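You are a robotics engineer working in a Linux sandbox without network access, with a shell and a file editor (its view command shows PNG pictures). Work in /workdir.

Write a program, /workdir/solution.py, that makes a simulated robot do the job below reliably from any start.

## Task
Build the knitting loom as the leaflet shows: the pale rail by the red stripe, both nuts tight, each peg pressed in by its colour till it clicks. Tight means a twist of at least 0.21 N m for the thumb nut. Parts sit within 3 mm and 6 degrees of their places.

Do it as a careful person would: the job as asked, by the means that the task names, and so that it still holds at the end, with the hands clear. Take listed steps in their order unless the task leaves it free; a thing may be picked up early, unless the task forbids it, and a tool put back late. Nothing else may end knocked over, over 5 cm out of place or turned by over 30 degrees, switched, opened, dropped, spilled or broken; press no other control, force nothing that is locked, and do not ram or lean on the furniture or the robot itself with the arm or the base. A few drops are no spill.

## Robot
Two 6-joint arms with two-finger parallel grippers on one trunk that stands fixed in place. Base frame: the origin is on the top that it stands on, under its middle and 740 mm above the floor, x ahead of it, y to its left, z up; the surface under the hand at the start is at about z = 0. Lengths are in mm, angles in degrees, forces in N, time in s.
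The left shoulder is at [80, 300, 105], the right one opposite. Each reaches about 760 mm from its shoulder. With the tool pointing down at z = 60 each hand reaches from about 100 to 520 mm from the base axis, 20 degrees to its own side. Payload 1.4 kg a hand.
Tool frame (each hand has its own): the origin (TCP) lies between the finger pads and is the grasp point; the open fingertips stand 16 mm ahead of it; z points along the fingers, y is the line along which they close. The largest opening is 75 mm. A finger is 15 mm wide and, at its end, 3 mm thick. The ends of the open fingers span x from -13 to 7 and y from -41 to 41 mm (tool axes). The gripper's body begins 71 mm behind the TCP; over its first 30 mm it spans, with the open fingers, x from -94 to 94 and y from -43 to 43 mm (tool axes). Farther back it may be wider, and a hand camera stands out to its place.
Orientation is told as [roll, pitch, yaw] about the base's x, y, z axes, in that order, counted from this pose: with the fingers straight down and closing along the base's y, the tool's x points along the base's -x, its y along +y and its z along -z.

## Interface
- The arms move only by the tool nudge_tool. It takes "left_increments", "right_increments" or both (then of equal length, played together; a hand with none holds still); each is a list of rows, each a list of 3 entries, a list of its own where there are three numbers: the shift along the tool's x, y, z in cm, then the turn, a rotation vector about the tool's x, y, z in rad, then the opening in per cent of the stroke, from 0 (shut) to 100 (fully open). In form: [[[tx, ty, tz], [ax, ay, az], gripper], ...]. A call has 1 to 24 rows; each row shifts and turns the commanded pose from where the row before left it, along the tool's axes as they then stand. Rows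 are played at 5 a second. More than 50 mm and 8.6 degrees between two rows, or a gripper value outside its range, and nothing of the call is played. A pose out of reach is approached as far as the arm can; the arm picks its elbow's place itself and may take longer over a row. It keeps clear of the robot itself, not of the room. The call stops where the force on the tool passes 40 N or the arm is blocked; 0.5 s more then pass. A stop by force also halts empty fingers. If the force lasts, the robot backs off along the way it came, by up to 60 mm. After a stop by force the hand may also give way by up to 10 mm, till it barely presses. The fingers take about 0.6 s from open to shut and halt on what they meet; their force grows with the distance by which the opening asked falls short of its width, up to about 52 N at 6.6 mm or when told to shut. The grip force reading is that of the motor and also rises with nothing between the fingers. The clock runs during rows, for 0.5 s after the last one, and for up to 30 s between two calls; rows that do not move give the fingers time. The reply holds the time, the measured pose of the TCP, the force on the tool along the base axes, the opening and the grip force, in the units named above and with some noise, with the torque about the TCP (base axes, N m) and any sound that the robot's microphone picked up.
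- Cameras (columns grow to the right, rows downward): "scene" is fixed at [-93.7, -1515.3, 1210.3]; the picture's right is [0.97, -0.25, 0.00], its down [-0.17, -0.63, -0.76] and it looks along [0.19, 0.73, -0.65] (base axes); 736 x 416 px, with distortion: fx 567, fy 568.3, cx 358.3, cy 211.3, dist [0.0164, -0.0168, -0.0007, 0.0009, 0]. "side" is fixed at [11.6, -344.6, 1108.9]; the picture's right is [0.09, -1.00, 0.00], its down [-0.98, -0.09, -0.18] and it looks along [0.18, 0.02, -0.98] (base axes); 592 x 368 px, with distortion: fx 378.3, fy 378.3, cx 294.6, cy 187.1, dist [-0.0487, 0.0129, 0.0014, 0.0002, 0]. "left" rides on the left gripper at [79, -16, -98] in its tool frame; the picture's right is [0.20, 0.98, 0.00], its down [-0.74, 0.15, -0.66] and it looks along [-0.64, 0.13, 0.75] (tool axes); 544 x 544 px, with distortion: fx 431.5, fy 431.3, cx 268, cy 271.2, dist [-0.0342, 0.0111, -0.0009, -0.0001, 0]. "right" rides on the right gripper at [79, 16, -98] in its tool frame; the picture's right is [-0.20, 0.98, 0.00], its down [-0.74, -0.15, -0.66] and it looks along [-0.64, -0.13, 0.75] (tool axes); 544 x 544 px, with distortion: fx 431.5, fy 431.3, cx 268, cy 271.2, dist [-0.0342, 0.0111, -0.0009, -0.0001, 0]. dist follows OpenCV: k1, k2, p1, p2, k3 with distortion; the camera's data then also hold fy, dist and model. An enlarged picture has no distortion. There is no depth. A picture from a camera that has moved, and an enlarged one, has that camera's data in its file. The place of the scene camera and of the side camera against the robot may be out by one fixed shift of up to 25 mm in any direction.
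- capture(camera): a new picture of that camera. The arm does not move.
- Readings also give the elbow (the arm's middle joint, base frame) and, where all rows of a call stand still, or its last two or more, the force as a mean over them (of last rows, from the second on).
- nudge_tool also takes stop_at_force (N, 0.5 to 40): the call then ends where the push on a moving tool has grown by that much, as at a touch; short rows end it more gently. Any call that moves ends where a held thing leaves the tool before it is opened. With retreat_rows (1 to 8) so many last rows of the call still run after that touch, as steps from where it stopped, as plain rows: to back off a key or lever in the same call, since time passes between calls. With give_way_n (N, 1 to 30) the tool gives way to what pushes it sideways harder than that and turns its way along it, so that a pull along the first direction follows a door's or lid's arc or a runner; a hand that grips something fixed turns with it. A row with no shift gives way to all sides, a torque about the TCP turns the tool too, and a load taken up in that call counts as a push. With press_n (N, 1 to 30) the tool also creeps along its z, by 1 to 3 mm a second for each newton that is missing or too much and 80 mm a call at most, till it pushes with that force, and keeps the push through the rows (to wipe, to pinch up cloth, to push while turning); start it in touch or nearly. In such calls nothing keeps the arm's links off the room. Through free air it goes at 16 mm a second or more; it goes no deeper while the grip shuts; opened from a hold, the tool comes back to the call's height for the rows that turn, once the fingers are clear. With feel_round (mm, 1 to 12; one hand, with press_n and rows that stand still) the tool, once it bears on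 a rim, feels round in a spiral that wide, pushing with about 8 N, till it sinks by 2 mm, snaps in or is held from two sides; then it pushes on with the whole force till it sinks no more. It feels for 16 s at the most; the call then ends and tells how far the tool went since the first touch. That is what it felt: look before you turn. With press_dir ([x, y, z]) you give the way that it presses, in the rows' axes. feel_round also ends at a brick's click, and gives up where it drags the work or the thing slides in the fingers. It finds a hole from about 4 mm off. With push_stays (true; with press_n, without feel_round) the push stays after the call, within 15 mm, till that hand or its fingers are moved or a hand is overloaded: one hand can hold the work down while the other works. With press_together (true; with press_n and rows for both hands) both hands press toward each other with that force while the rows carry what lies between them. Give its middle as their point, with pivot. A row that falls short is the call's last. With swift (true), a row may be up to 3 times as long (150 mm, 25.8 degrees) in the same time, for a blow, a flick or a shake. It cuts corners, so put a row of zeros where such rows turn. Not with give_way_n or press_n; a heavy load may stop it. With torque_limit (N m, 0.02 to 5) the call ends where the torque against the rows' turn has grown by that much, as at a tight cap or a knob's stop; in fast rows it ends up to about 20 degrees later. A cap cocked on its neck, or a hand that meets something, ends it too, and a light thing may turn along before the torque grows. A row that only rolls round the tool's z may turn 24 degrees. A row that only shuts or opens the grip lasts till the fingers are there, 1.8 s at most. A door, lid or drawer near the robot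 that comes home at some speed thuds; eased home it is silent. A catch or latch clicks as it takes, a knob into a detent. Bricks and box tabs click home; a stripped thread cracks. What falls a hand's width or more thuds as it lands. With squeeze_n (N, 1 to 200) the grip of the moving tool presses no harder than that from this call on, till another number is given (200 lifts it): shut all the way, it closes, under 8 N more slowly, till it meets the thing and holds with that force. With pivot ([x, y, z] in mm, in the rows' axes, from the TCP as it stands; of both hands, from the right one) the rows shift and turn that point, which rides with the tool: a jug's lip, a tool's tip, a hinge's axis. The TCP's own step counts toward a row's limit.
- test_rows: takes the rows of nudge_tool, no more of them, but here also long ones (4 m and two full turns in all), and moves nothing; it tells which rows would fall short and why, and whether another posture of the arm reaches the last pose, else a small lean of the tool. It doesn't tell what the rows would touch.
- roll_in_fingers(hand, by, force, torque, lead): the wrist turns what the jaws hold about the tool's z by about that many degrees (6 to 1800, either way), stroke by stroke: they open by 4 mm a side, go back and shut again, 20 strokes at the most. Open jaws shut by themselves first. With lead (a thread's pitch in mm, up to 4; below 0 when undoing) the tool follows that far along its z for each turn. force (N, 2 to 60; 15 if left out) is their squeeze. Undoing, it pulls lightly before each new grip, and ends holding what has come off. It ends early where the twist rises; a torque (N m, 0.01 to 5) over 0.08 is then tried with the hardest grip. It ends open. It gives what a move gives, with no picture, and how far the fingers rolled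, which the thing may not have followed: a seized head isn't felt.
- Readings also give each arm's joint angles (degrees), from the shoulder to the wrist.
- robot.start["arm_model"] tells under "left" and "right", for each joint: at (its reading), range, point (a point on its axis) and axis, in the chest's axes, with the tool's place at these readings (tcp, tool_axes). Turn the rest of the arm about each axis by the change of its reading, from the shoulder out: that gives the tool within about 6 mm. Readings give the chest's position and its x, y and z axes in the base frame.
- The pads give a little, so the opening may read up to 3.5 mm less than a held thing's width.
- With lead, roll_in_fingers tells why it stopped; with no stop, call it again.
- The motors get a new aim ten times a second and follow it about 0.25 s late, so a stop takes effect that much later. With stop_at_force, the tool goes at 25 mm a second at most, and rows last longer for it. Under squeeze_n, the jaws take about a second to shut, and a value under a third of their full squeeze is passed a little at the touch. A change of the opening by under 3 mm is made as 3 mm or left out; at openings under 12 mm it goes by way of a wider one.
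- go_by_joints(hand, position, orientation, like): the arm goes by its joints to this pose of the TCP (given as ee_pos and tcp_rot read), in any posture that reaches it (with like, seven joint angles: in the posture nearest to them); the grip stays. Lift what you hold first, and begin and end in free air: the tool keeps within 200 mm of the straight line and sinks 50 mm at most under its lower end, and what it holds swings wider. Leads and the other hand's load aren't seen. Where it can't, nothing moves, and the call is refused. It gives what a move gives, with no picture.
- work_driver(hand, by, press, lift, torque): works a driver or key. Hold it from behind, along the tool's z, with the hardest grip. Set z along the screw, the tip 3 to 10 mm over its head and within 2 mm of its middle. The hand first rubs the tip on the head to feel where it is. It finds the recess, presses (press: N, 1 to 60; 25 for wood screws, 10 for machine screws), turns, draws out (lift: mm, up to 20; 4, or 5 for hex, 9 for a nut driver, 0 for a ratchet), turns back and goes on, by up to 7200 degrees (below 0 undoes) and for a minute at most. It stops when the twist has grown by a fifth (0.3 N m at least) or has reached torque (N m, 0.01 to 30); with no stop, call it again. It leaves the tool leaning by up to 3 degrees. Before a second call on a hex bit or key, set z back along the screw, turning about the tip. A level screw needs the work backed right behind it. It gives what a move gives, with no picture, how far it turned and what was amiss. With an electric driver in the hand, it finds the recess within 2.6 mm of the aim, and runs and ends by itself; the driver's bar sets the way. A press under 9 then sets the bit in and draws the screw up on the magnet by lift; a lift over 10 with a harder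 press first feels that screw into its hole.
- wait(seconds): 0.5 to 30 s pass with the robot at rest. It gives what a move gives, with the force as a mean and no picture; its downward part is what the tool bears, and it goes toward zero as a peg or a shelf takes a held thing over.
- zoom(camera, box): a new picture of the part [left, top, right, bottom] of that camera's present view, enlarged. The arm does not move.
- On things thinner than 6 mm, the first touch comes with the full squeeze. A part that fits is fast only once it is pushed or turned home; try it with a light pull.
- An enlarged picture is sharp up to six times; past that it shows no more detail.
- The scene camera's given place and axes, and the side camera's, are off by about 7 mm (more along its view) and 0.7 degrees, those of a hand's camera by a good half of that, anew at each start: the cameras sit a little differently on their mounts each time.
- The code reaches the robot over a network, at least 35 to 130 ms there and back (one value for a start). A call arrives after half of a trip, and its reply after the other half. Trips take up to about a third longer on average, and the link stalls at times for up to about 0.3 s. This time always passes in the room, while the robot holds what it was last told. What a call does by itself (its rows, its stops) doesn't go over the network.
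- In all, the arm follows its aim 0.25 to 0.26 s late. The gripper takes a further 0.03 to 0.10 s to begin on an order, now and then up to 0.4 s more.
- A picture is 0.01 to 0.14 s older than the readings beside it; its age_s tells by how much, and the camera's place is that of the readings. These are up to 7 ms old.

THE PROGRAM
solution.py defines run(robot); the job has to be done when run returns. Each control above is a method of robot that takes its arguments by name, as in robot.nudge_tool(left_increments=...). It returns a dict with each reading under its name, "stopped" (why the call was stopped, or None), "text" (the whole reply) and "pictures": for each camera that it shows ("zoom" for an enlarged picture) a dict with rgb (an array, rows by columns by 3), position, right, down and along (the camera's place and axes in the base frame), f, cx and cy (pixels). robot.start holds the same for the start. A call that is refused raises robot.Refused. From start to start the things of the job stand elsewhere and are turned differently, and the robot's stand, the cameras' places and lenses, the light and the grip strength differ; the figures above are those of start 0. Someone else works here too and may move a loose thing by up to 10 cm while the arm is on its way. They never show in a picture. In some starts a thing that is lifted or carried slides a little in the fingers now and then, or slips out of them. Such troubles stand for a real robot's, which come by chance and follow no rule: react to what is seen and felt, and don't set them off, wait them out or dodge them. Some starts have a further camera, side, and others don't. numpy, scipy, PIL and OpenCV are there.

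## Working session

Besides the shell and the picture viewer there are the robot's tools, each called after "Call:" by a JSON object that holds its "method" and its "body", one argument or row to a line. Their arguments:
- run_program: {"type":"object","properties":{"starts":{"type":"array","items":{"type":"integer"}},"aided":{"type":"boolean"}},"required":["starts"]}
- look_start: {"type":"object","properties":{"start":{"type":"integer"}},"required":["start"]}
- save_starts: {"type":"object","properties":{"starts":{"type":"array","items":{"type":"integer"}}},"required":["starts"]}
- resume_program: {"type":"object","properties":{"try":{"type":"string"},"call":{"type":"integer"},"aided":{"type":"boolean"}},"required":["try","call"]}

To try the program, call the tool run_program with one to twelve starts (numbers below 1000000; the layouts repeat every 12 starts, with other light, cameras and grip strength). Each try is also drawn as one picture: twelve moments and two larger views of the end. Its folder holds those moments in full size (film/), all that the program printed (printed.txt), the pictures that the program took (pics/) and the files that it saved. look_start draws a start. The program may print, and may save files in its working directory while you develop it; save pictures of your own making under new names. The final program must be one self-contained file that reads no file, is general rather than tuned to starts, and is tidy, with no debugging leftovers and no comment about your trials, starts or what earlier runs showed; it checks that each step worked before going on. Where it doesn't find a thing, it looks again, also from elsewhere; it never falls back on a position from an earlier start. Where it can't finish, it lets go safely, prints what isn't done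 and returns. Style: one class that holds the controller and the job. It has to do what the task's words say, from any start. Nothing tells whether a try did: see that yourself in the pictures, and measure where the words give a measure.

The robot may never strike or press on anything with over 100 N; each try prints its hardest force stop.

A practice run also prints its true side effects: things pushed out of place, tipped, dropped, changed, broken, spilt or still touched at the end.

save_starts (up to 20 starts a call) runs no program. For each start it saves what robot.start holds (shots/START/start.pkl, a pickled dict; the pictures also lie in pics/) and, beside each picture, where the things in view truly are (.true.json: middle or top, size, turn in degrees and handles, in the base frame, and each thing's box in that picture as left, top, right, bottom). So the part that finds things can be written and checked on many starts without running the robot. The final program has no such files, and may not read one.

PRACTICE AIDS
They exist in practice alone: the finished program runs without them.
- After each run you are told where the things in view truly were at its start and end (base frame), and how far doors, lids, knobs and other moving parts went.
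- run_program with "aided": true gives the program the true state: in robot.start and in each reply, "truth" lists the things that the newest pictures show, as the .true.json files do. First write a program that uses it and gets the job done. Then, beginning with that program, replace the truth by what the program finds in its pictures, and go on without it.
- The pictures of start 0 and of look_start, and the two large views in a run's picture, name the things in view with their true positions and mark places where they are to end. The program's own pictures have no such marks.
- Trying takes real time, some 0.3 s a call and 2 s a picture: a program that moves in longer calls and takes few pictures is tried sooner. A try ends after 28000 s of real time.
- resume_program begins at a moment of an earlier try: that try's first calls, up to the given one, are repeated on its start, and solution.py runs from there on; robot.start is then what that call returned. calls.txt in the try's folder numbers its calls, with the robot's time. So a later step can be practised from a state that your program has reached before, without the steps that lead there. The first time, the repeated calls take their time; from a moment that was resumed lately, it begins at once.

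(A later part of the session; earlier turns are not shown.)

```bash
cd /workdir && ls && ls src dev && wc -l src/* && cat mk.sh && cat src/a_geo.py
```

```text
dev
mk.sh
mont.py
pics
runs
shots
solution.py
src
start0
truth.py
v
dev:
006_start14.fit
006_start14.pk
006_start2.fit
006_start2.pk
ana.py
ba1.py
ba2.py
ba3.py
ba4.py
base.py
col.py
dims.py
e1.py
e2.py
e3.py
e4.py
e5.py
e6.py
ed.py
full.py
harness.py
off.py
t1.py
t10.py
t11.py
t12.py
t2.py
t3.py
t4.py
t5.py
t6.py
t7.py
t8.py
t9.py
tr.py
world0.pk
world1.pk
world10.pk
world11.pk
world26.pk
world3.pk
world4.pk
world5.pk
world6.pk
world7.pk
world8.pk
world9.pk
x0.py
x1.py
x2.py
x3.py
x4.py
x5.py
x6.py
x7.py

src:
a_geo.py
b_vis.py
c_est.py
d_mov.py
e_plan.py
f_job.py
  399 src/a_geo.py
  319 src/b_vis.py
  202 src/c_est.py
  166 src/d_mov.py
   84 src/e_plan.py
  261 src/f_job.py
 1431 total
#!/bin/bash
cd /workdir
python3 - "$@" <<'P'
import sys,glob
parts=[open(f).read().rstrip('\n') for f in sorted(glob.glob('src/*.py'))]
s=parts[0]
for p in parts[1:]: s+=('\n\n' if p.startswith(' ') else '\n\n\n')+p
s+='\n'
if len(sys.argv)>1: s+=open('dev/harness.py').read()+''.join(open(f'dev/{n}.py').read() for n in sys.argv[1:])
else: s=''.join(l for l in s.splitlines(True) if not l.rstrip().endswith('# DEV'))
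compile(s,'solution.py','exec');open('solution.py','w').write(s)
P
"""Builds the knitting loom with the right arm, guided by that hand's camera.

Lengths are in mm, joint angles in degrees and poses are 4 x 4 matrices. The world frame has the
table top at z = 0 and keeps the arm's foot where the arm model puts it.
"""
from functools import cache
from itertools import combinations, permutations, product
from types import SimpleNamespace as Record

import cv2
import numpy as np
from scipy.spatial import ConvexHull
from scipy.spatial.transform import Rotation

norm = np.linalg.norm
EX, EY, EZ = np.eye(3)
DOWN = np.diag([-1.0, 1.0, -1.0])


# ---------------------------------------------------------------- poses

def turn(vector):
    """The rotation matrix of a rotation vector in radians."""
    return cv2.Rodrigues(np.asarray(vector, float))[0]


def turn_about(axis, degrees):
    return turn(np.radians(degrees) * axis)


def turn_vector(matrix):
    return Rotation.from_matrix(matrix).as_rotvec()


def pose(rotation=np.eye(3), at=(0, 0, 0)):
    result = np.eye(4)
    result[:3, :3], result[:3, 3] = rotation, at
    return result


def frame_of(axes, at):
    return pose(Rotation.from_matrix(np.array(axes).T).as_matrix(), at)


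def inverse(frame):
    return pose(frame[:3, :3].T, -frame[:3, :3].T @ frame[:3, 3])


def place(frame, points):
    return np.asarray(points, float) @ frame[:3, :3].T + frame[:3, 3]


def shifted(frame, by):
    return pose(frame[:3, :3], frame[:3, 3] + by)


def twisted(frame, twist):
    """The frame shifted by twist[:3] and turned about its own origin by twist[3:]."""
    return pose(turn(twist[3:]) @ frame[:3, :3], frame[:3, 3] + twist[:3])


def twist_between(start, end):
    return np.r_[end[:3, 3] - start[:3, 3], turn_vector(end[:3, :3] @ start[:3, :3].T)]


def level(at, heading):
    """An upright frame with its x axis at this heading in degrees."""
    return pose(turn_about(EZ, heading), at)


def facing(heading, lean=0):
    """The hand's axes when its camera looks along this heading and its fingers lean that way."""
    return turn_about(EZ, heading) @ turn_about(EY, -lean) @ DOWN


def heading_of(vector):
    return np.degrees(np.arctan2(vector[1], vector[0]))


def wrapped(angle, period=360):
    return (angle + period / 2) % period - period / 2


def unit(vector):
    return vector / norm(vector, axis=-1, keepdims=True)


def spread(across, up, tilt, spin):
    """How unsure a pose is: each column is a twist of one standard deviation."""
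    return np.diag([across, across, up, *np.radians([tilt, tilt, spin])])


def both(rotation):
    """A rotation applied to the two halves of a twist."""
    return np.kron(np.eye(2), rotation)


def lever(offset):
    """Carries a twist over to a point at this offset."""
    result = np.eye(6)
    result[:3, 3:] = np.cross(offset, np.eye(3))
    return result


# ---------------------------------------------------------------- the arm

JOINTS, STROKE = [0, 1, 3, 4, 5, 6], 75
STICTION = np.array([0.3, -0.3, 0.3, -0.45, 0.5, 0.6])  # degrees, signed so that a wiggle barely moves the tool
DRAG = np.array([0.15, 0.2, 0.22, 0.55, 0.35, 0.8])  # degrees by which a moving joint trails its command
WIGGLE = (2.5, -2.2, 1.9, -1.6, 1.35, -1.1, 0.8, -0.5, 0)
MASSES = (1.2, 1.0, 0.45, 0.4, 0.6)  # kg, from the upper arm to the gripper
NEAR, FAR, TUCKED = (-15, 107, 85, 90, 0), (-5, 84, 83, 90, 0), (-28, 120, 85, 90)
# Postures that together show all of the table within reach, and each joint at work.
VIEWS = np.array([(-12, -5, 106, 78, 90, 38), (24, -28, 121, 63, 90, 0), (9, 1, 101, 84, 66, -17),
                  (50, 1, 101, 84, 115, 16), (44, -5, 106, 78, 90, -72),
                  *[(bearing, *TUCKED, -108) for bearing in (45, 0, -50)], (-75, *NEAR),
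                  *[(bearing, *FAR) for bearing in (-80, -55, -28, 0, 28, 53, 77)],
                  *[(bearing, *NEAR) for bearing in (77, 47, 15, -15, -45)],
                  *[(bearing, *TUCKED, 108) for bearing in (-45, 0, 50)]], float)


def arm_of(start):
    model = start["arm_model"]["right"]
    chest = pose(np.array(start["chest axes"]).T, start["chest position"])
    return Record(at=np.array(model["at"])[JOINTS], limits=np.array(model["range"])[JOINTS].T,
                  points=place(chest, model["point"])[JOINTS],
                  axes=unit(np.array(model["axis"])[JOINTS]) @ chest[:3, :3].T,
                  tool=chest @ frame_of(model["tool_axes"], model["tcp"]))


def tool_of(reply):
    return pose(Rotation.from_euler("xyz", reply["right_tcp_rot"], degrees=True).as_matrix() @ DOWN,
                reply["right_ee_pos"])


def posture(arm, joints):
    """The tool's pose, its twist for a degree of each joint, and the places and axes of the joints."""
    moved, points, axes = np.eye(4), np.zeros((6, 3)), np.zeros((6, 3))
    for number, (point, axis, angle) in enumerate(zip(arm.points, arm.axes, joints - arm.at)):
        points[number], axes[number], rotation = place(moved, point), moved[:3, :3] @ axis, turn_about(axis, angle)
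        moved = moved @ pose(rotation, point - rotation @ point)
    tool = moved @ arm.tool
    return Record(tool=tool, points=points, axes=axes,
                  rates=np.radians(np.c_[np.cross(axes, tool[:3, 3] - points), axes].T))


def weight_on_joints(state):
    """The torque of the arm's own weight about each joint, in N m."""
    middles = [*(state.points[1:4] + state.points[2:5]) / 2, state.points[5], place(state.tool, (-44, 0, -90))]
    return np.array([sum(np.cross(middles[link] - state.points[joint], -0.0098 * MASSES[link] * EZ)
                         for link in range(max(joint - 1, 0), 5)) @ state.axes[joint] for joint in range(6)])


def joints_at(arm, tool, near=None):
    """The joint angles for a tool pose, whatever their limits, or None where the arm is too short."""
    joints = np.array([heading_of(tool[:3, 3] - arm.points[0]), 20, 85, 65, 90, 0]) if near is None else near
    scale = np.repeat([1, 200], 3)
    for _ in range(25):
        state = posture(arm, joints)
        miss, rates = scale * twist_between(state.tool, tool), scale[:, None] * state.rates
        if norm(miss) < 0.01:
            return joints
        step = np.linalg.solve(rates.T @ rates + 0.005 * np.eye(6), rates.T @ miss)
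        joints = joints + step * min(1, 35 / abs(step).max())
    return None


# ---------------------------------------------------------------- the kit and the hand

PLATE_TOP, BLOCK_TOP, PIN_TOP, STUD_TOP = 8, 34, 64, 82
PIN_X, PIN_Y = 130, 28
PEG_LENGTH, PEG_SPIGOT, PEG_HEAD = 56, 12, 51
PEG_PLACES = (-80, -40, 0, 40, 80)
PEGS, RAILS, SLABS = ("orange", "teal"), ("pale", "dark"), ("pale", "dark", "bar", "holder")
HEIGHT = {"pale": 22, "dark": 22, "bar": 14, "nut": 15, "holder": 18}
HOLES = {"pale": [(x, 0) for x in (-PIN_X, *PEG_PLACES, PIN_X)],
         "dark": [(x, 0) for x in (-PIN_X, *PEG_PLACES, PIN_X)],
         "bar": [(-PIN_Y, 0), (0, 0), (PIN_Y, 0)],
         "nut": [(0, 0)],
         "holder": list(product((-84, -42, 0, 42, 84), (-22.5, 22.5)))}
COUNT = {"stand": 1, "holder": 1, "pale": 1, "dark": 1, "bar": 2, "nut": 2, "orange": 5, "teal": 5}


def solid(points, stuff, traced=True):
    """A convex piece of a thing; the outline of a traced one is looked for in pictures."""
    points = np.array(list(points), float)
    middle = (points.min(0) + points.max(0)) / 2
    planes = np.unique(ConvexHull(points).equations.round(6), axis=0)
    return Record(points=points, planes=planes, stuff=stuff, traced=traced, middle=middle,
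                  half=np.ptp(points, axis=0) / 2, radius=norm(points - middle, axis=1).max())


def box(xs, ys, zs, stuff, traced=True, rounding=0.0):
    corners = np.array(list(product(xs, ys, zs)), float)
    if rounding:
        corners -= rounding * np.sign(corners - corners.mean(0))
        ball = unit(np.array([d for d in product((-2.0, -1, 0, 1, 2), repeat=3) if any(d)]))
        corners = (corners[:, None] + rounding * ball).reshape(-1, 3)
        corners = corners[ConvexHull(corners).vertices]
    return solid(corners, stuff, traced)


def lathe(profile, stuff, x=0.0, y=0.0, sides=32, traced=True):
    """A turned piece round an upright axis, from pairs of height and radius."""
    angles = np.linspace(0, 2 * np.pi, sides, endpoint=False)
    return solid([(x + r * np.cos(a), y + r * np.sin(a), z) for z, r in profile for a in angles], stuff, traced)


def drilled(kind, length, width, stuff, bore):
    """A slab with holes. Of a grey or white one, only the top stands out against the table."""
    xs, ys, top = (-length / 2, length / 2), (-width / 2, width / 2), HEIGHT[kind]
    pieces = [box(xs, ys, (0, top), stuff)] if kind in RAILS else [
        box(xs, ys, (0, top - 0.1), "flank", traced=False), box(xs, ys, (top - 0.1, top), stuff)]
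    lining = "bore" if stuff == "steel" else "hole"
    return pieces + [lathe([(top, bore), (top + 0.02, bore)], lining, x, y) for x, y in HOLES[kind]]


def stand_shape():
    pieces = [box((-160, 160), (-60, 60), (0, PLATE_TOP), "black", rounding=2.6),
              box((-100, 100), (-56.1, -44), (PLATE_TOP, PLATE_TOP + 0.3), "red")]
    for x in (-PIN_X, PIN_X):
        pieces.append(box((x - 20, x + 20), (-48, 48), (PLATE_TOP, BLOCK_TOP), "pale", rounding=1.6))
        for y, top, tip in ((-PIN_Y, PIN_TOP, 2.8), (0, STUD_TOP, 3.5), (PIN_Y, PIN_TOP, 2.8)):
            pieces.append(lathe([(BLOCK_TOP, 3.9), (top - 2, 3.9), (top, tip)], "steel", x, y))
    return pieces


def peg_shape(colour):
    return [lathe([(0, 2.8), (2, 3.97), (PEG_SPIGOT, 3.97)], colour), lathe([(11.8, 6.17), (45.6, 6.17)], colour),
            lathe([(45.6, 6.17), (49, 7.94), (52.9, 7.94), (PEG_LENGTH, 4.8)], colour)]


def hand_shape(opening):
    """The fingers and their slides in the tool frame."""
    tip = [(6.5, 16, 0, 1.9), (-5, 16, 0, 1.9), (7, -14, 0, 7.5), (-30, -14, 0, 7.5)]
    root = tip[2:] + [(7, -54, 2, 24), (7, -66, 2, 24), (-90, -52, 4, 24), (-90, -66, 4, 24)]
    pieces = [solid([(x, side * (opening / 2 + y), z) for x, z, *ys in outline for y in ys], "finger", outline is tip)
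              for side in (-1, 1) for outline in (tip, root)]
    half = max(43, opening / 2 + 23)
    return pieces + [box((-94, 8), (-half, half), (-88, -61), "finger", traced=False)]


SHAPES = {"stand": stand_shape(),
          "holder": drilled("holder", 210, 90, "white", 4.5),
          "pale": drilled("pale", 300, 26, "pale", 4.22),
          "dark": drilled("dark", 300, 26, "dark", 4.22),
          "bar": drilled("bar", 88, 26, "steel", 4.55),
          "nut": [lathe([(4.5, 14.67), (15, 14.67)], "brass"), lathe([(0, 8), (4.5, 8)], "collar", traced=False),
                  lathe([(15, 4.35), (15.02, 4.35)], "bore")],
          "orange": peg_shape("orange"),
          "teal": peg_shape("teal")}


def thing(kind, frame, shape=None):
    return Record(kind=kind, pose=frame, shape=SHAPES[kind] if shape is None else shape,
                  seen=None, missed=0, fast=False)


def lying_peg(middle, heading, floor=0.0):
    """The pose of a peg that rests on its head and shoulder, with the head toward this heading."""
    rotation = turn_about(EZ, heading) @ turn_about(EY, 87)
    return pose(rotation, np.r_[middle[:2], floor + 6.85] - rotation[:, 2] * PEG_LENGTH / 2)


def middle_of(item):
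    return place(item.pose, EZ * (PEG_LENGTH if item.kind in PEGS else HEIGHT.get(item.kind, 0)) / 2)


def distance(one, other):
    return norm(middle_of(one) - middle_of(other))


def resting(kind, frame):
    """The nearest pose in which the thing lies on the table."""
    if kind in PEGS:
        return lying_peg(middle_of(thing(kind, frame)), heading_of(frame[:3, 2]))
    return level((*frame[:2, 3], 0), heading_of(frame[:3, 0]))


def first_hits(eye, rays, things):
    """For each ray: the depth and the stuff of the first piece that it meets, and that thing's number."""
    depth, owner = np.full(len(rays), np.inf), np.full(len(rays), -1)
    stuff = np.full(len(rays), "table", object)
    for number, item in enumerate(things):
        start, ways = place(inverse(item.pose), eye), rays @ item.pose[:3, :3]
        directions = unit(ways)
        for piece in item.shape:
            offset = piece.middle - start
            near = np.flatnonzero(offset @ offset - (directions @ offset) ** 2 < piece.radius ** 2)
            if not len(near):
                continue
            rate = ways[near] @ piece.planes[:, :3].T + 1e-12
            reach = -(piece.planes[:, :3] @ start + piece.planes[:, 3]) / rate
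            enter = np.where(rate < 0, reach, 0).max(1)
            hit = (enter < np.where(rate > 0, reach, np.inf).min(1)) & (enter < depth[near])
            depth[near[hit]], stuff[near[hit]], owner[near[hit]] = enter[hit], piece.stuff, number
    return depth, stuff, owner


def fixtures_of(start):
    """The robot's own parts that stand on the table: its mast, both feet and the resting left hand."""
    feet = [start["arm_model"][side]["point"][0][:2] for side in ("left", "right")]
    x, y, z = start["left_ee_pos"]
    pieces = [lathe([(0, 48), (30, 48)], "robot"), lathe([(0, 36), (400, 36)], "robot"),
              lathe([(z - 20, 45), (z + 60, 115), (z + 280, 115)], "robot", x, y)]
    for x, y in feet:
        pieces += [lathe([(0, 55), (145, 55)], "robot", x, y), box((x - 37, x + 37), (y - 100, y + 100), (0, 8), "robot")]
    return thing("robot", np.eye(4), pieces)


def skin_of(shape, spacing):
    """Points along all edges of a shape's pieces, at about this spacing."""
    points = []
    for piece in shape:
        for a, b in {tuple(sorted(pair)) for face in ConvexHull(piece.points).simplices for pair in combinations(face, 2)}:
            points.append(np.linspace(piece.points[a], piece.points[b], 2 + int(norm(piece.points[a] - piece.points[b]) / spacing)))
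    points = np.vstack(points)
    return points[np.unique(np.rint(points / (0.6 * spacing)), axis=0, return_index=True)[1]]


@cache
def hand_skin(opening):
    """Points on the fingers, the gripper's body and its camera, in the tool frame."""
    fingers = hand_shape(opening)
    body = [box((70, 105), (-8, 42), (-135, -88), "robot"), box((0, 70), (-20, 30), (-135, -100), "robot"),
            lathe([(-200, 35), (-88, 35)], "robot", -44, sides=12)]
    return np.vstack([skin_of(fingers[0:4:2], 3), skin_of([fingers[1], *fingers[3:], *body], 10)])


@cache
def thing_skin(kind):
    return skin_of(SHAPES[kind], 6)


def clearance(points, things, enough=30.0):
    """The least gap between these points and the things, counted up to enough."""
    for item in things:
        local = place(inverse(item.pose), points)
        for piece in item.shape:
            if piece.stuff not in ("hole", "bore"):
                near = local[(abs(local - piece.middle) < piece.half + max(enough, 0)).all(1)]
                if len(near):
                    enough = min(enough, (near @ piece.planes[:, :3].T + piece.planes[:, 3]).max(1).min())
    return enough



GRIP_DEPTH = 9.5  # how far ahead of the TCP the fingertips hold a part
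PRESS_LEAN = 8  # degrees; leaning so, the soft wrist doesn't dodge sideways under a push
NUT_GRIP, PITCH = 12, 1.25
TIGHT = 0.32  # N m, half as much again as the job asks for


def lies(item):
    return item.kind in PEGS and item.pose[2, 2] < 0.9


def grips_for(item):
    """The ways to take a part; from a direct one it can be built in without being put down first."""
    if lies(item):
        holds = [(EZ * along, heading, width) for along, width in ((PEG_HEAD, 16), (34, 12.5), (20, 12.5))
                 for heading in (0, 180)] + [(EZ * PEG_LENGTH / 2, heading, PEG_LENGTH) for heading in (90, 270)]
    elif item.kind in PEGS:
        holds = [(EZ * PEG_HEAD, heading, 16) for heading in range(0, 360, 20)]
    elif item.kind == "nut":
        holds = [(EZ * NUT_GRIP, heading, 29.5) for heading in range(0, 360, 20)]
    else:
        holds = [((along, 0, 9.5), heading, 26) for along in (0, -15, 15) for heading in (0, 180)]
    usual = PRESS_LEAN * (item.kind in PEGS and not lies(item))
    return [Record(spot=spot, heading=heading, width=width, lean=usual + lean, opening=width + 14,
                   direct=lean == 0 and (number == 0 or not lies(item)),
                   cost=abs(lean) / 30 + abs(spot[0]) / 15 + (width == PEG_LENGTH))
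            for number, (spot, heading, width) in enumerate(holds) for lean in (0, 15, -15, 28, -28, 42)]


def hand_on(item, grip, back=0):
    """The hand's pose for a grip, drawn back along its fingers."""
    heading = heading_of(item.pose[:3, 2]) if lies(item) else heading_of(item.pose[:3, 0]) * (item.kind in SLABS)
    axes = facing(heading + grip.heading, grip.lean)
    return pose(axes, place(item.pose, grip.spot) + EZ * abs(grip.lean) / 25 - axes[:, 2] * (GRIP_DEPTH + back))


def leaflet():
    """The steps in their order: which part goes where on what, and how far above that it first meets it."""
    def step(name, kind, on, seat, height, entry, headings=range(0, 360, 20)):
        return Record(name=name, kind=kind, on=on, seat=seat, height=height, entry=entry, headings=headings)

    rail_top = BLOCK_TOP + HEIGHT["pale"]
    bar_top, ends = rail_top + HEIGHT["bar"], (("left", -PIN_X), ("right", PIN_X))
    for rail, y in zip(RAILS, (-PIN_Y, PIN_Y)):
        yield step(f"{rail} rail", rail, "stand", (0, y), BLOCK_TOP, PIN_TOP - BLOCK_TOP, (0, 180))
    for end, x in ends:
        yield step(f"{end} clamp bar", "bar", "stand", (x, 0), rail_top, STUD_TOP - rail_top, (90, 270))
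    for end, x in ends:
        yield step(f"{end} thumb nut", "nut", "stand", (x, 0), bar_top, STUD_TOP - bar_top)
    for rail, colours in (("dark", ("teal", "orange")), ("pale", ("orange", "teal"))):
        for number, x in enumerate(PEG_PLACES):
            yield step(f"peg {number + 1} of the {rail} rail", colours[number % 2], rail, (x, 0),
                       HEIGHT[rail] - PEG_SPIGOT, PEG_SPIGOT)
```

```bash
cd /workdir && cat src/c_est.py
```

```text
# ---------------------------------------------------------------- the controller and the job

ON_TABLE = spread(30, 0.1, 0.05, 20)
IN_HOLE = spread(0.5, 0.3, 2, 0)
CLUTTER_TOP = 160
HOVER = 50  # how far short of a grip the hand stops to look
DETOUR = 4  # the risk that is put on laying a part down and taking it again
SWEEP = 112  # degrees to either side in a stroke on a nut
# The way of a peg's head as the peg is stood up: away from the rail's side, above the table, the hand's lean.
SWIVEL = ((62, 50, 0), (62, 22.5, 0), (28, 22.5, 0), (20, 45, 4), (12, 62, 8), (4, 67, 8), (22, 80, 8))
# For each joint, in degrees: its offset, its sag for one N m, and a rest that changes as the arm moves.
FLAWS = np.array([[0] * 6, [0, 0.03, 0.05, 0.4, 0.9, 0.5], [0] * 6])
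FLAW_DOUBTS = np.array([[0.1, 1, 1.2, 3, 2, 2.5], [0, 0.05, 0.08, 0.25, 0.3, 0.3], [0.1, 0.05, 0.07, 0.12, 0.15, 0.2]])


class LoomBuilder:
    """Keeps one Kalman filter over the arm's errors and the poses of all things, and does the job by it."""

    def __init__(self, robot):
        self.robot, self.arm = robot, arm_of(robot.start)
        self.flaws, self.covariance = FLAWS.copy(), np.diag(FLAW_DOUBTS.ravel() ** 2)
        self.joints = np.array(robot.start["right_joint angles"])[JOINTS]
        self.frames, self.things, self.held = [], [], None
        picture, tool = robot.start["pictures"]["right"], tool_of(robot.start)
        self.grey = grey_of(picture["rgb"])
        self.lens = Record(f=picture["f"], centre=(picture["cx"], picture["cy"]), size=picture["rgb"].shape[1::-1])
        self.table = thing("table", np.eye(4), [])
        self.foot = self.follow(thing("foot", np.eye(4), []), self.table, spread(0, 5, 0.7, 0))
        self.wrist = Record(pose=tool)
        self.hand = self.follow(thing("hand", tool, []), self.wrist, spread(1.5, 1.5, 0.4, 0.4))
        mount = frame_of([picture["right"], picture["down"], picture["along"]], picture["position"])
        self.camera = self.follow(thing("camera", mount, []), self.hand, spread(3, 3, 0.5, 0.5))
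        self.read(robot.start)
        self.aim, self.sent, self.opening, self.heard = self.joints, tool, STROKE, ""
        self.lead = np.zeros(6)
        self.fixtures, self.clutter = fixtures_of(robot.start), np.full(TABLE.shape[:2], 500.0)

    # ------------------------------------------------------------ where everything is

    def follow(self, item, parent, doubt):
        """Takes a thing into the filter."""
        size = len(self.covariance)
        item.slot, self.covariance = slice(size, size + 6), np.pad(self.covariance, (0, 6))
        self.frames.append(item)
        self.tie(item, parent, item.pose, doubt)
        return item

    def tie(self, item, parent, frame, doubt, seat=None):
        """The thing is now at this pose and rides on parent, loose or in a seat."""
        item.parent, item.seat, item.pose, item.local = parent, seat, frame, inverse(parent.pose) @ frame
        self.covariance[item.slot] = self.covariance[:, item.slot] = 0
        self.loosen(item, doubt)

    def loosen(self, item, doubt):
        """Allows for the thing having moved by this much."""
        own = both(item.parent.pose[:3, :3].T) @ doubt
        self.covariance[item.slot, item.slot] += own @ own.T

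    def causes(self, joints):
        """What each of the flaws is multiplied by in this posture."""
        return np.array([np.ones(6), weight_on_joints(posture(self.arm, joints)), np.ones(6)])

    def refresh(self):
        causes = self.causes(self.joints)
        state = posture(self.arm, self.joints + (self.flaws * causes).sum(0))
        self.wrist.pose, self.wrist.rates = self.foot.local @ state.tool, np.tile(state.rates, 3) * causes.ravel()
        for item in self.frames * 3:
            item.pose = item.parent.pose @ item.local

    def rates(self, item):
        """The thing's twist for a change of each number in the filter."""
        if item is self.table:
            return np.zeros((6, len(self.covariance)))
        parent = self.foot if item is self.wrist else item.parent
        rates = lever(item.pose[:3, 3] - parent.pose[:3, 3]) @ self.rates(parent)
        if item is self.wrist:
            rates[:, :FLAWS.size] = item.rates
        else:
            rates[:, item.slot] = both(parent.pose[:3, :3])
        return rates

    def rates_in_view(self, item):
        return self.rates(item) - lever(item.pose[:3, 3] - self.camera.pose[:3, 3]) @ self.rates(self.camera)

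    def doubt_in_view(self, item):
        rates = self.rates_in_view(item)
        return 1.5 * np.linalg.cholesky(rates @ self.covariance @ rates.T + spread(0.3, 0.3, 0.1, 0.1) ** 2)

    def weigh(self, item, sighting):
        """What the fit of one thing means for the filter, and how surprising it is."""
        rates, sight = self.rates_in_view(item), np.r_[item.pose[:3, 3] - self.camera.pose[:3, 3], 0, 0, 0]
        shared = self.covariance @ rates.T
        unsure = rates @ shared + spread(0.1, 0.1, 0.04, 0.03) ** 2 + 0.001 ** 2 * np.outer(sight, sight)
        trust = np.linalg.inv(np.eye(6) + sighting.information @ unsure)
        pull = trust @ (sighting.pull + sighting.information @ twist_between(item.pose, sighting.pose))
        return shared, trust, pull, pull @ unsure @ pull

    def learn(self, item, sighting):
        """Corrects the filter by the fit of one thing; a surprise is put down to something having moved."""
        surprise = self.weigh(item, sighting)[-1]
        if surprise > 12: note('surprise', item.kind, item.parent.kind if item is not self.hand else '', surprise, sighting.count, sighting.share, twist_between(item.pose, sighting.pose) * DEG)  # DEV
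        if surprise > 25 and item is not self.hand:
            moved = item
            while moved.seat and not moved.parent.seen:
                moved = moved.parent
            self.loosen(moved, spread(4, 0, 0, 2) if moved.parent is self.table else spread(1.5, 1.5, 2, 1))
        shared, trust, pull, _ = self.weigh(item, sighting)
        gain, change = shared @ trust, shared @ pull
        self.covariance -= gain @ sighting.information @ shared.T
        self.covariance = (self.covariance + self.covariance.T) / 2
        self.flaws += change[:FLAWS.size].reshape(FLAWS.shape)
        for frame in self.frames:
            frame.local = twisted(frame.local, change[frame.slot])
        self.refresh()

    def read(self, reply):
        """Takes in the readings of a reply."""
        joints = joints_at(self.arm, tool_of(reply), np.array(reply["right_joint angles"])[JOINTS])
        kept, rest = np.exp(-norm(joints - self.joints) / 40), slice(FLAWS.size - 6, FLAWS.size)
        self.flaws[-1] *= kept
        self.covariance[rest] *= kept
        self.covariance[:, rest] *= kept
        self.covariance[rest, rest] += (1 - kept ** 2) * np.diag(FLAW_DOUBTS[-1] ** 2)
        self.reply, self.joints, self.width = reply, joints, reply["right_width"]
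        self.hand.shape = hand_shape(self.width)
        self.refresh()

    def all_of(self, *kinds):
        return [item for item in self.things if item.kind in kinds]

    def besides(self, *items):
        return [other for other in [self.hand, *self.things] if all(other is not item for item in items)]

    # ------------------------------------------------------------ looking

    def track(self, view, item):
        """Looks for a thing where it should be: True if it is there, False if not, None if hidden."""
        view.camera = self.camera.pose
        sighting = fit(view, item, self.besides(item), self.doubt_in_view(item))
        self.trace(view, item, sighting)  # DEV
        if sighting.count >= 25 and sighting.share > 0.55:
            self.learn(item, sighting)
            item.missed = 0
            return True
        return False if sighting.count >= 50 and sighting.share < 0.4 else None

    def discover(self, view, kind):
        """Adds the things of this kind that lie in the view, or moves those there that are not where they were."""
        view.camera = self.camera.pose
        doubt = spread(3, 1, 0.5, 4) if self.all_of("stand") else spread(6, 6, 3, 3)
        sure = [item for item in self.things if item.seen or (item.seen is None and item.kind != kind)]
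        for sighting in detect(view, kind, [self.hand, *sure], doubt):
            found = thing(kind, resting(kind, sighting.pose))
            if any(item.kind == kind and distance(item, found) < 12 for item in sure):
                continue
            strays = [item for item in self.all_of(kind) if not item.seen and item.parent is self.table]
            full = len(self.all_of(kind)) >= COUNT[kind]
            strays = [item for item in strays if distance(item, found) < (150 if full or item.missed else 20)]
            if strays:
                found = min(strays, key=lambda item: distance(item, found) - 100 * item.missed)
                if kind in SLABS and found.pose[:, 0] @ sighting.pose[:, 0] < 0:
                    sighting.pose = sighting.pose @ level((0, 0, 0), 180)
                self.tie(found, self.table, resting(kind, sighting.pose), ON_TABLE)
            elif full:
                continue
            else:
                self.things.append(self.follow(found, self.table, ON_TABLE))
            self.learn(found, sighting)
            found.seen, found.missed = True, 0
            self.trace(view, found, sighting, "new")  # DEV

    def forget(self, item):
        self.things = [other for other in self.things if other is not item and other.parent is not item]

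    def discover_standing(self, view, parent):
        """Adds the pegs that stand in the holes of the holder or a rail."""
        for seat, colour in product(HOLES[parent.kind], PEGS):
            if any(item.parent is parent and item.seat == seat for item in self.things):
                continue
            view.camera = self.camera.pose
            peg = thing(colour, parent.pose @ pose(at=(*seat, HEIGHT[parent.kind] - PEG_SPIGOT)))
            pixels = project(view, place(peg.pose, np.outer([16, 30, 52], EZ)))
            if in_picture(view, pixels).all() and likeness(colours_at(view, pixels[None]), colour).mean() > 0.6:
                sighting = fit(view, peg, self.besides(), IN_HOLE + spread(0.5, 0.5, 0, 0))
                if sighting.count >= 35 and sighting.share > 0.75:
                    self.things.append(self.follow(peg, parent, IN_HOLE))
                    peg.seat, peg.seen = seat, self.track(view, peg)

    def study(self, view, kinds=()):
        """Checks all known things against a view and searches it for more of these kinds."""
        for item in sorted(self.things, key=lambda item: -item.shape[0].radius):
            item.seen = self.track(view, item)
            item.missed += item.seen is False
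        kinds = [kind for kind in COUNT if kind in kinds or any(item.missed for item in self.all_of(kind))]
        view.holes = holes_in(view) if kinds else []
        for kind in kinds:
            if kind in PEGS:
                for holder in self.all_of("holder"):
                    self.discover_standing(view, holder)
            if sum(bool(item.seen) for item in self.all_of(kind)) < COUNT[kind]:
                self.discover(view, kind)
```

```bash
cd /workdir && cat src/d_mov.py src/e_plan.py
```

```text
    def picture(self, close=None):
        """A new picture of the hand's camera; with close, enlarged round that point."""
        if close is None:
            return developed(self.robot.capture(camera="right")["pictures"]["right"], self.grey)
        self.lens.camera = self.camera.pose
        middle = np.clip(project(self.lens, close), 110, np.array(self.lens.size) - 110).astype(int)
        reply = self.robot.zoom(camera="right", box=np.r_[middle - 110, middle + 110].tolist())
        return developed(reply["pictures"]["zoom"], self.grey)

    def look(self, kinds=(), close=None):
        view = self.picture(close)
        self.study(view, kinds)
        self.record(view)  # DEV
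        return view

    def survey(self):
        """Looks all round; learns the arm's errors, where the kit lies and where other things stand."""
        views = []
        for joints in VIEWS:
            self.travel(self.hand_at(joints))
            views.append(self.picture())
            views[-1].reply = self.reply
        self.track(views[-1], self.hand)
        for kinds, view in product((["stand"], ["holder", *RAILS, "bar", "nut"], PEGS), views):
            self.read(view.reply)
            view.fits = []  # DEV
            self.study(view, kinds)
        cells = []
        for view in views:
            self.read(view.reply)
            self.record(view)  # DEV
            cells.append(bare_table_in(view, [self.fixtures, *self.besides()]))
        shown, bare = np.any(cells, axis=0)
        self.clutter = clutter_gaps(shown & ~bare, self.things)
        note('survey', {k: len(self.all_of(k)) for k in COUNT})  # DEV

    def search(self, kind, found, near):
        """Looks for things of a kind, first round this place and then everywhere, until found() holds."""
        def off_centre(joints):
            camera = self.hand_at(joints) @ self.camera.local
            return norm(near - camera[:3, 3]) / 600 - unit(near - camera[:3, 3]) @ unit(camera[:3, :3] @ (0, -0.2, 1)) * 3

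        for joints in sorted(VIEWS, key=off_centre):
            self.travel(self.hand_at(joints))
            self.look([kind])
            if found():
                return True
        return False

    # ------------------------------------------------------------ moving

    def hand_at(self, joints):
        """Where the hand truly is when the joints read like this."""
        true = joints + (self.flaws * self.causes(joints)).sum(0)
        return self.foot.pose @ posture(self.arm, true).tool @ self.hand.local

    def joints_for(self, hand, near=None, margin=4):
        """The joint readings that truly put the hand at this pose, or None if it is out of reach."""
        joints = true = joints_at(self.arm, inverse(self.foot.pose) @ hand @ inverse(self.hand.local), near)
        if true is None:
            return None
        for _ in range(2):
            joints = true - (self.flaws * self.causes(joints)).sum(0)
        low, high = self.arm.limits
        return joints if (joints > low + margin).all() and (joints < high - margin).all() else None

    def reach(self, hand, near=None):
        joints = self.joints_for(hand, near, 0)
        if joints is None:
            raise RuntimeError("a pose is out of reach")
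        return joints

    def command_for(self, joints):
        return posture(self.arm, np.clip(joints + self.lead, *self.arm.limits)).tool

    def play(self, path, **options):
        """Sends the arm through these joint angles, five a second."""
        for first in range(0, len(path), 24):
            rows = []
            for joints in path[first:first + 24]:
                command = self.command_for(joints)
                step, self.aim, self.sent = inverse(self.sent) @ command, joints, command
                rows.append([(step[:3, 3] / 10).tolist(), turn_vector(step[:3, :3]).tolist(), 100 * self.opening / STROKE])
            self.read(self.robot.nudge_tool(right_increments=rows, **options))
            self.heard += self.reply["text"]
            if self.reply["stopped"]:
                self.aim, self.sent = self.joints, tool_of(self.reply)
                raise RuntimeError(self.reply["stopped"])

    def between(self, start, end, pace=1.0):
        """Even steps from one posture to another, short enough for a row each."""
        tools = [posture(self.arm, joints).tool for joints in np.linspace(start, end, 5)]
        twists = np.array([twist_between(*pair) for pair in zip(tools, tools[1:])])
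        rows = 4 * max(norm(twists[:, :3], axis=1).max() / 40, norm(twists[:, 3:], axis=1).max() / 0.135) / pace
        return list(np.linspace(start, end, 1 + int(np.ceil(rows)))[1:])

    def raised(self, joints, height):
        """The posture with the hand lifted to this height by shoulder and elbow alone."""
        goal, joints = posture(self.arm, joints).tool[:3, 3], joints.copy()
        goal[2] = max(goal[2], height)
        for _ in range(4):
            state = posture(self.arm, joints)
            joints[1:3] += np.linalg.lstsq(state.rates[:3, 1:3], goal - state.tool[:3, 3], rcond=0.1)[0]
        return joints

    def room(self, hand, opening, spared=None, carried=None):
        """The gaps that the hand at this pose, with the points that it carries, keeps from known things and clutter."""
        points = hand_skin(round(opening)) if carried is None else np.vstack([hand_skin(round(opening)), carried])
        points = place(hand, points)
        cells = np.clip((points - TABLE[0, 0])[:, :2] / CELL, 0, np.array(self.clutter.shape) - 1).astype(int)
        others = [self.fixtures, *self.besides(self.hand, self.held, spared)]
        return np.array([clearance(points, others, min(30, 8 + points[:, 2].min())),
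                         np.maximum(self.clutter[tuple(cells.T)], points[:, 2] - CLUTTER_TOP).min()])

    def carried(self):
        return place(self.held.local, thing_skin(self.held.kind)) if self.held else None

    def travel(self, hand):
        """Takes the hand to a pose in free air by the lowest way that has room."""
        goal, carried, opening = self.reach(hand), self.carried(), max(self.opening, self.width)

        def room(joints):
            return self.room(self.hand_at(joints), opening, carried=carried)

        needed, ways = np.minimum(18, np.minimum(room(self.aim), room(goal)) - 2), []
        for height in range(40, 221, 20):
            start, end = self.raised(self.aim, height), self.raised(goal, height)
            least = np.min([needed, *map(room, self.between(start, end, 0.5))], axis=0)
            ways.append(((needed - least) @ (1, 0.1) + height / 100, start, end))
            if (least >= needed).all():
                break
        _, start, end = min(ways, key=lambda way: way[0])
        path = [self.aim, *self.between(self.aim, start, 0.7), *self.between(start, end), *self.between(end, goal, 0.7)]
        self.lead = np.zeros(6)
        self.play([*path[1:-1], (path[-2:][0] + 3 * goal) / 4, goal, goal])

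    def line(self, hand, speed=60):
        """Moves the hand straight to a pose, at this many mm a second."""
        start, path = self.hand_at(self.aim), [self.aim]
        twist = twist_between(start, hand)
        rows = 1 + int(max(5 * norm(twist[:3]) / speed, norm(twist[3:]) / 0.12))
        for row in range(rows):
            path.append(self.reach(twisted(start, twist * (row + 1) / rows), path[-1]))
        self.lead = np.clip(self.lead + 3 * (path[-1] - path[0]) * DRAG, -DRAG, DRAG)
        self.play(path[1:])

    def settle(self, hand, point=(0, 0, 0), tolerance=0.7):
        """Shakes the friction out of the joints until this point of the tool is where the pose puts it."""
        self.lead = np.zeros(6)
        for trust in (1, 0.6, 0.5, 0.4, 0.4, 0.4):
            goal = self.reach(hand, self.aim)
            self.play(self.between(self.aim, goal, 0.5)[:-1] + [goal + STICTION * swing for swing in WIGGLE])
            self.sent = self.command_for(goal + trust * (self.joints - goal))
            if norm((place(self.hand.pose, point) - place(hand, point)) * (1, 1, 0.6)) < tolerance:
                break

    def set_fingers(self, opening, squeeze=200):
        self.opening = opening
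        self.play([self.aim] * 2, squeeze_n=squeeze)

    def creep(self, hand):
        """A short straight move, after which the command makes up for what the moving joints missed."""
        before = self.aim
        self.line(hand, 20)
        moving = np.clip(abs(self.aim - before) / 0.5, 0, 1)
        self.sent = self.command_for(self.aim + 0.7 * moving * (self.joints - self.aim))
    # ------------------------------------------------------------ choosing how

    def strain(self, hands, roll=0):
        """How awkward the worst of these poses is: by the wrist's roll and by a stretched elbow."""
        worst, joints = 0, None
        for hand in hands:
            joints = self.joints_for(hand, joints)
            if joints is None or joints[2] < 33:
                return np.inf
            worst = max(worst, ((joints[5] - roll) / 100) ** 2 + max(50 - joints[2], 0) / 6)
        return worst

    def risk(self, item, grip, spared):
        """How risky a grip is; it also settles how far the fingers open for it."""
        strain = self.strain([hand_on(item, grip, back) for back in (0, HOVER)])
        if strain == np.inf:
            return strain
        choices = []
        for play in (7, 5, 3.5, 2.5):
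            rooms = [self.room(hand_on(item, grip, back), grip.width + 2 * play, spared) for back in (0, 8, 20)]
            choices.append((min(play, np.min(rooms, axis=0)[0]), play))
            if choices[-1][0] > play - 1:
                break
        gap, play = max(choices)
        grip.opening = grip.width + 2 * play
        gap = min(gap, self.room(hand_on(item, grip, HOVER), STROKE, spared)[0])
        return grip.cost + strain + 0.5 * max(5.5 - gap, 0) ** 2 + max(20 - rooms[0][1], 0) / 5

    def best_grip(self, items, spared=None):
        """The least risky way to take one of these parts: its risk, the part and the grip."""
        options = [(DETOUR * (not grip.direct) + min(item.missed, 3) + lies(item), item, grip)
                   for item in items for grip in grips_for(item) if grip.direct or spared is None]
        best = (np.inf, None, None)
        for extra, item, grip in sorted(options, key=lambda option: option[0] + option[2].cost):
            if extra + grip.cost < best[0] - 0.1:
                best = min(best, (extra + self.risk(item, grip, spared or item), item, grip), key=lambda entry: entry[0])
        return best

    def best_seating(self, step, parent):
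        """Which way round the held part goes to its place, as its pose on parent."""
        def risk(goal):
            hand = parent.pose @ goal @ inverse(self.held.local)
            strain = self.strain([hand, shifted(hand, EZ * (step.entry + 25))], -70 * (step.kind == "nut"))
            return strain + max(6 - self.room(hand, self.width + 12)[0], 0) / 2

        return min((level((*step.seat, step.height), heading) for heading in step.headings), key=risk)

    def best_resting_place(self):
        """The hand's pose that lays the held part on free table, where it can be taken again directly."""
        item, carried = self.held, self.carried()
        lowest = min(place(self.hand.pose, carried)[:, 2].min(), place(self.hand.pose, hand_skin(20))[:, 2].min() - 1)
        centred = shifted(self.hand.pose, -np.r_[middle_of(item)[:2], lowest])
        spots = [place(level((*self.arm.points[0, :2], 0), bearing), EX * reach)
                 for bearing in range(-80, 81, 8) for reach in range(210, 391, 30)]
        others, best = [self.fixtures, *self.besides(self.hand, item)], (np.inf, None)
        for spot in sorted(spots, key=lambda spot: norm(spot - middle_of(item))):
            way = norm(spot - middle_of(item)) / 100
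            if way + 1.5 > best[0] or clearance(spot[None] + 5 * EZ, others, 50) < 35:
                continue
            for heading in range(0, 360, 20):
                hand = level(spot, heading) @ centred
                risk = way + self.strain([hand, hand @ pose(at=-HOVER * EZ)])
                if risk < best[0] and clearance(place(hand, carried), others) > 18:
                    risk += np.maximum((8, 20) - self.room(hand, self.width + 14), 0).sum()
                    risk += self.best_grip([thing(item.kind, resting(item.kind, hand @ item.local))], item)[0] - lies(item)
                    best = min(best, (risk, hand), key=lambda entry: entry[0])
        if best[1] is None:
            raise RuntimeError("there is no free place on the table")
        return best[1]

    def swivel_way(self, lane):
        """The hand's poses that hook the held peg's tip under a rail and lift its head till it hangs."""
        stand, head = self.all_of("stand")[0], place(self.held.local, EZ * PEG_HEAD)
        axes = facing(90)
        return [stand.pose @ lane @ pose(axes, (0, PIN_Y + 13 + away, height) - axes @ head) for away, height in SWIVEL]

    def best_lane(self):
        def risk(lane):
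            way = self.swivel_way(lane)
            gaps = np.min([self.room(hand, self.width, carried=self.carried()) for hand in way[:2]]
                          + [self.room(hand, self.width) for hand in way[2:-2]], axis=0)
            return self.strain(way) + np.maximum((9, 20) - gaps, 0) @ (1, 0.1) + norm(way[0][:3, 3] - self.hand.pose[:3, 3]) / 300

        return min((level((x, 0, 0), side) for x in range(-80, 81, 20) for side in (0, 180)), key=risk)
```

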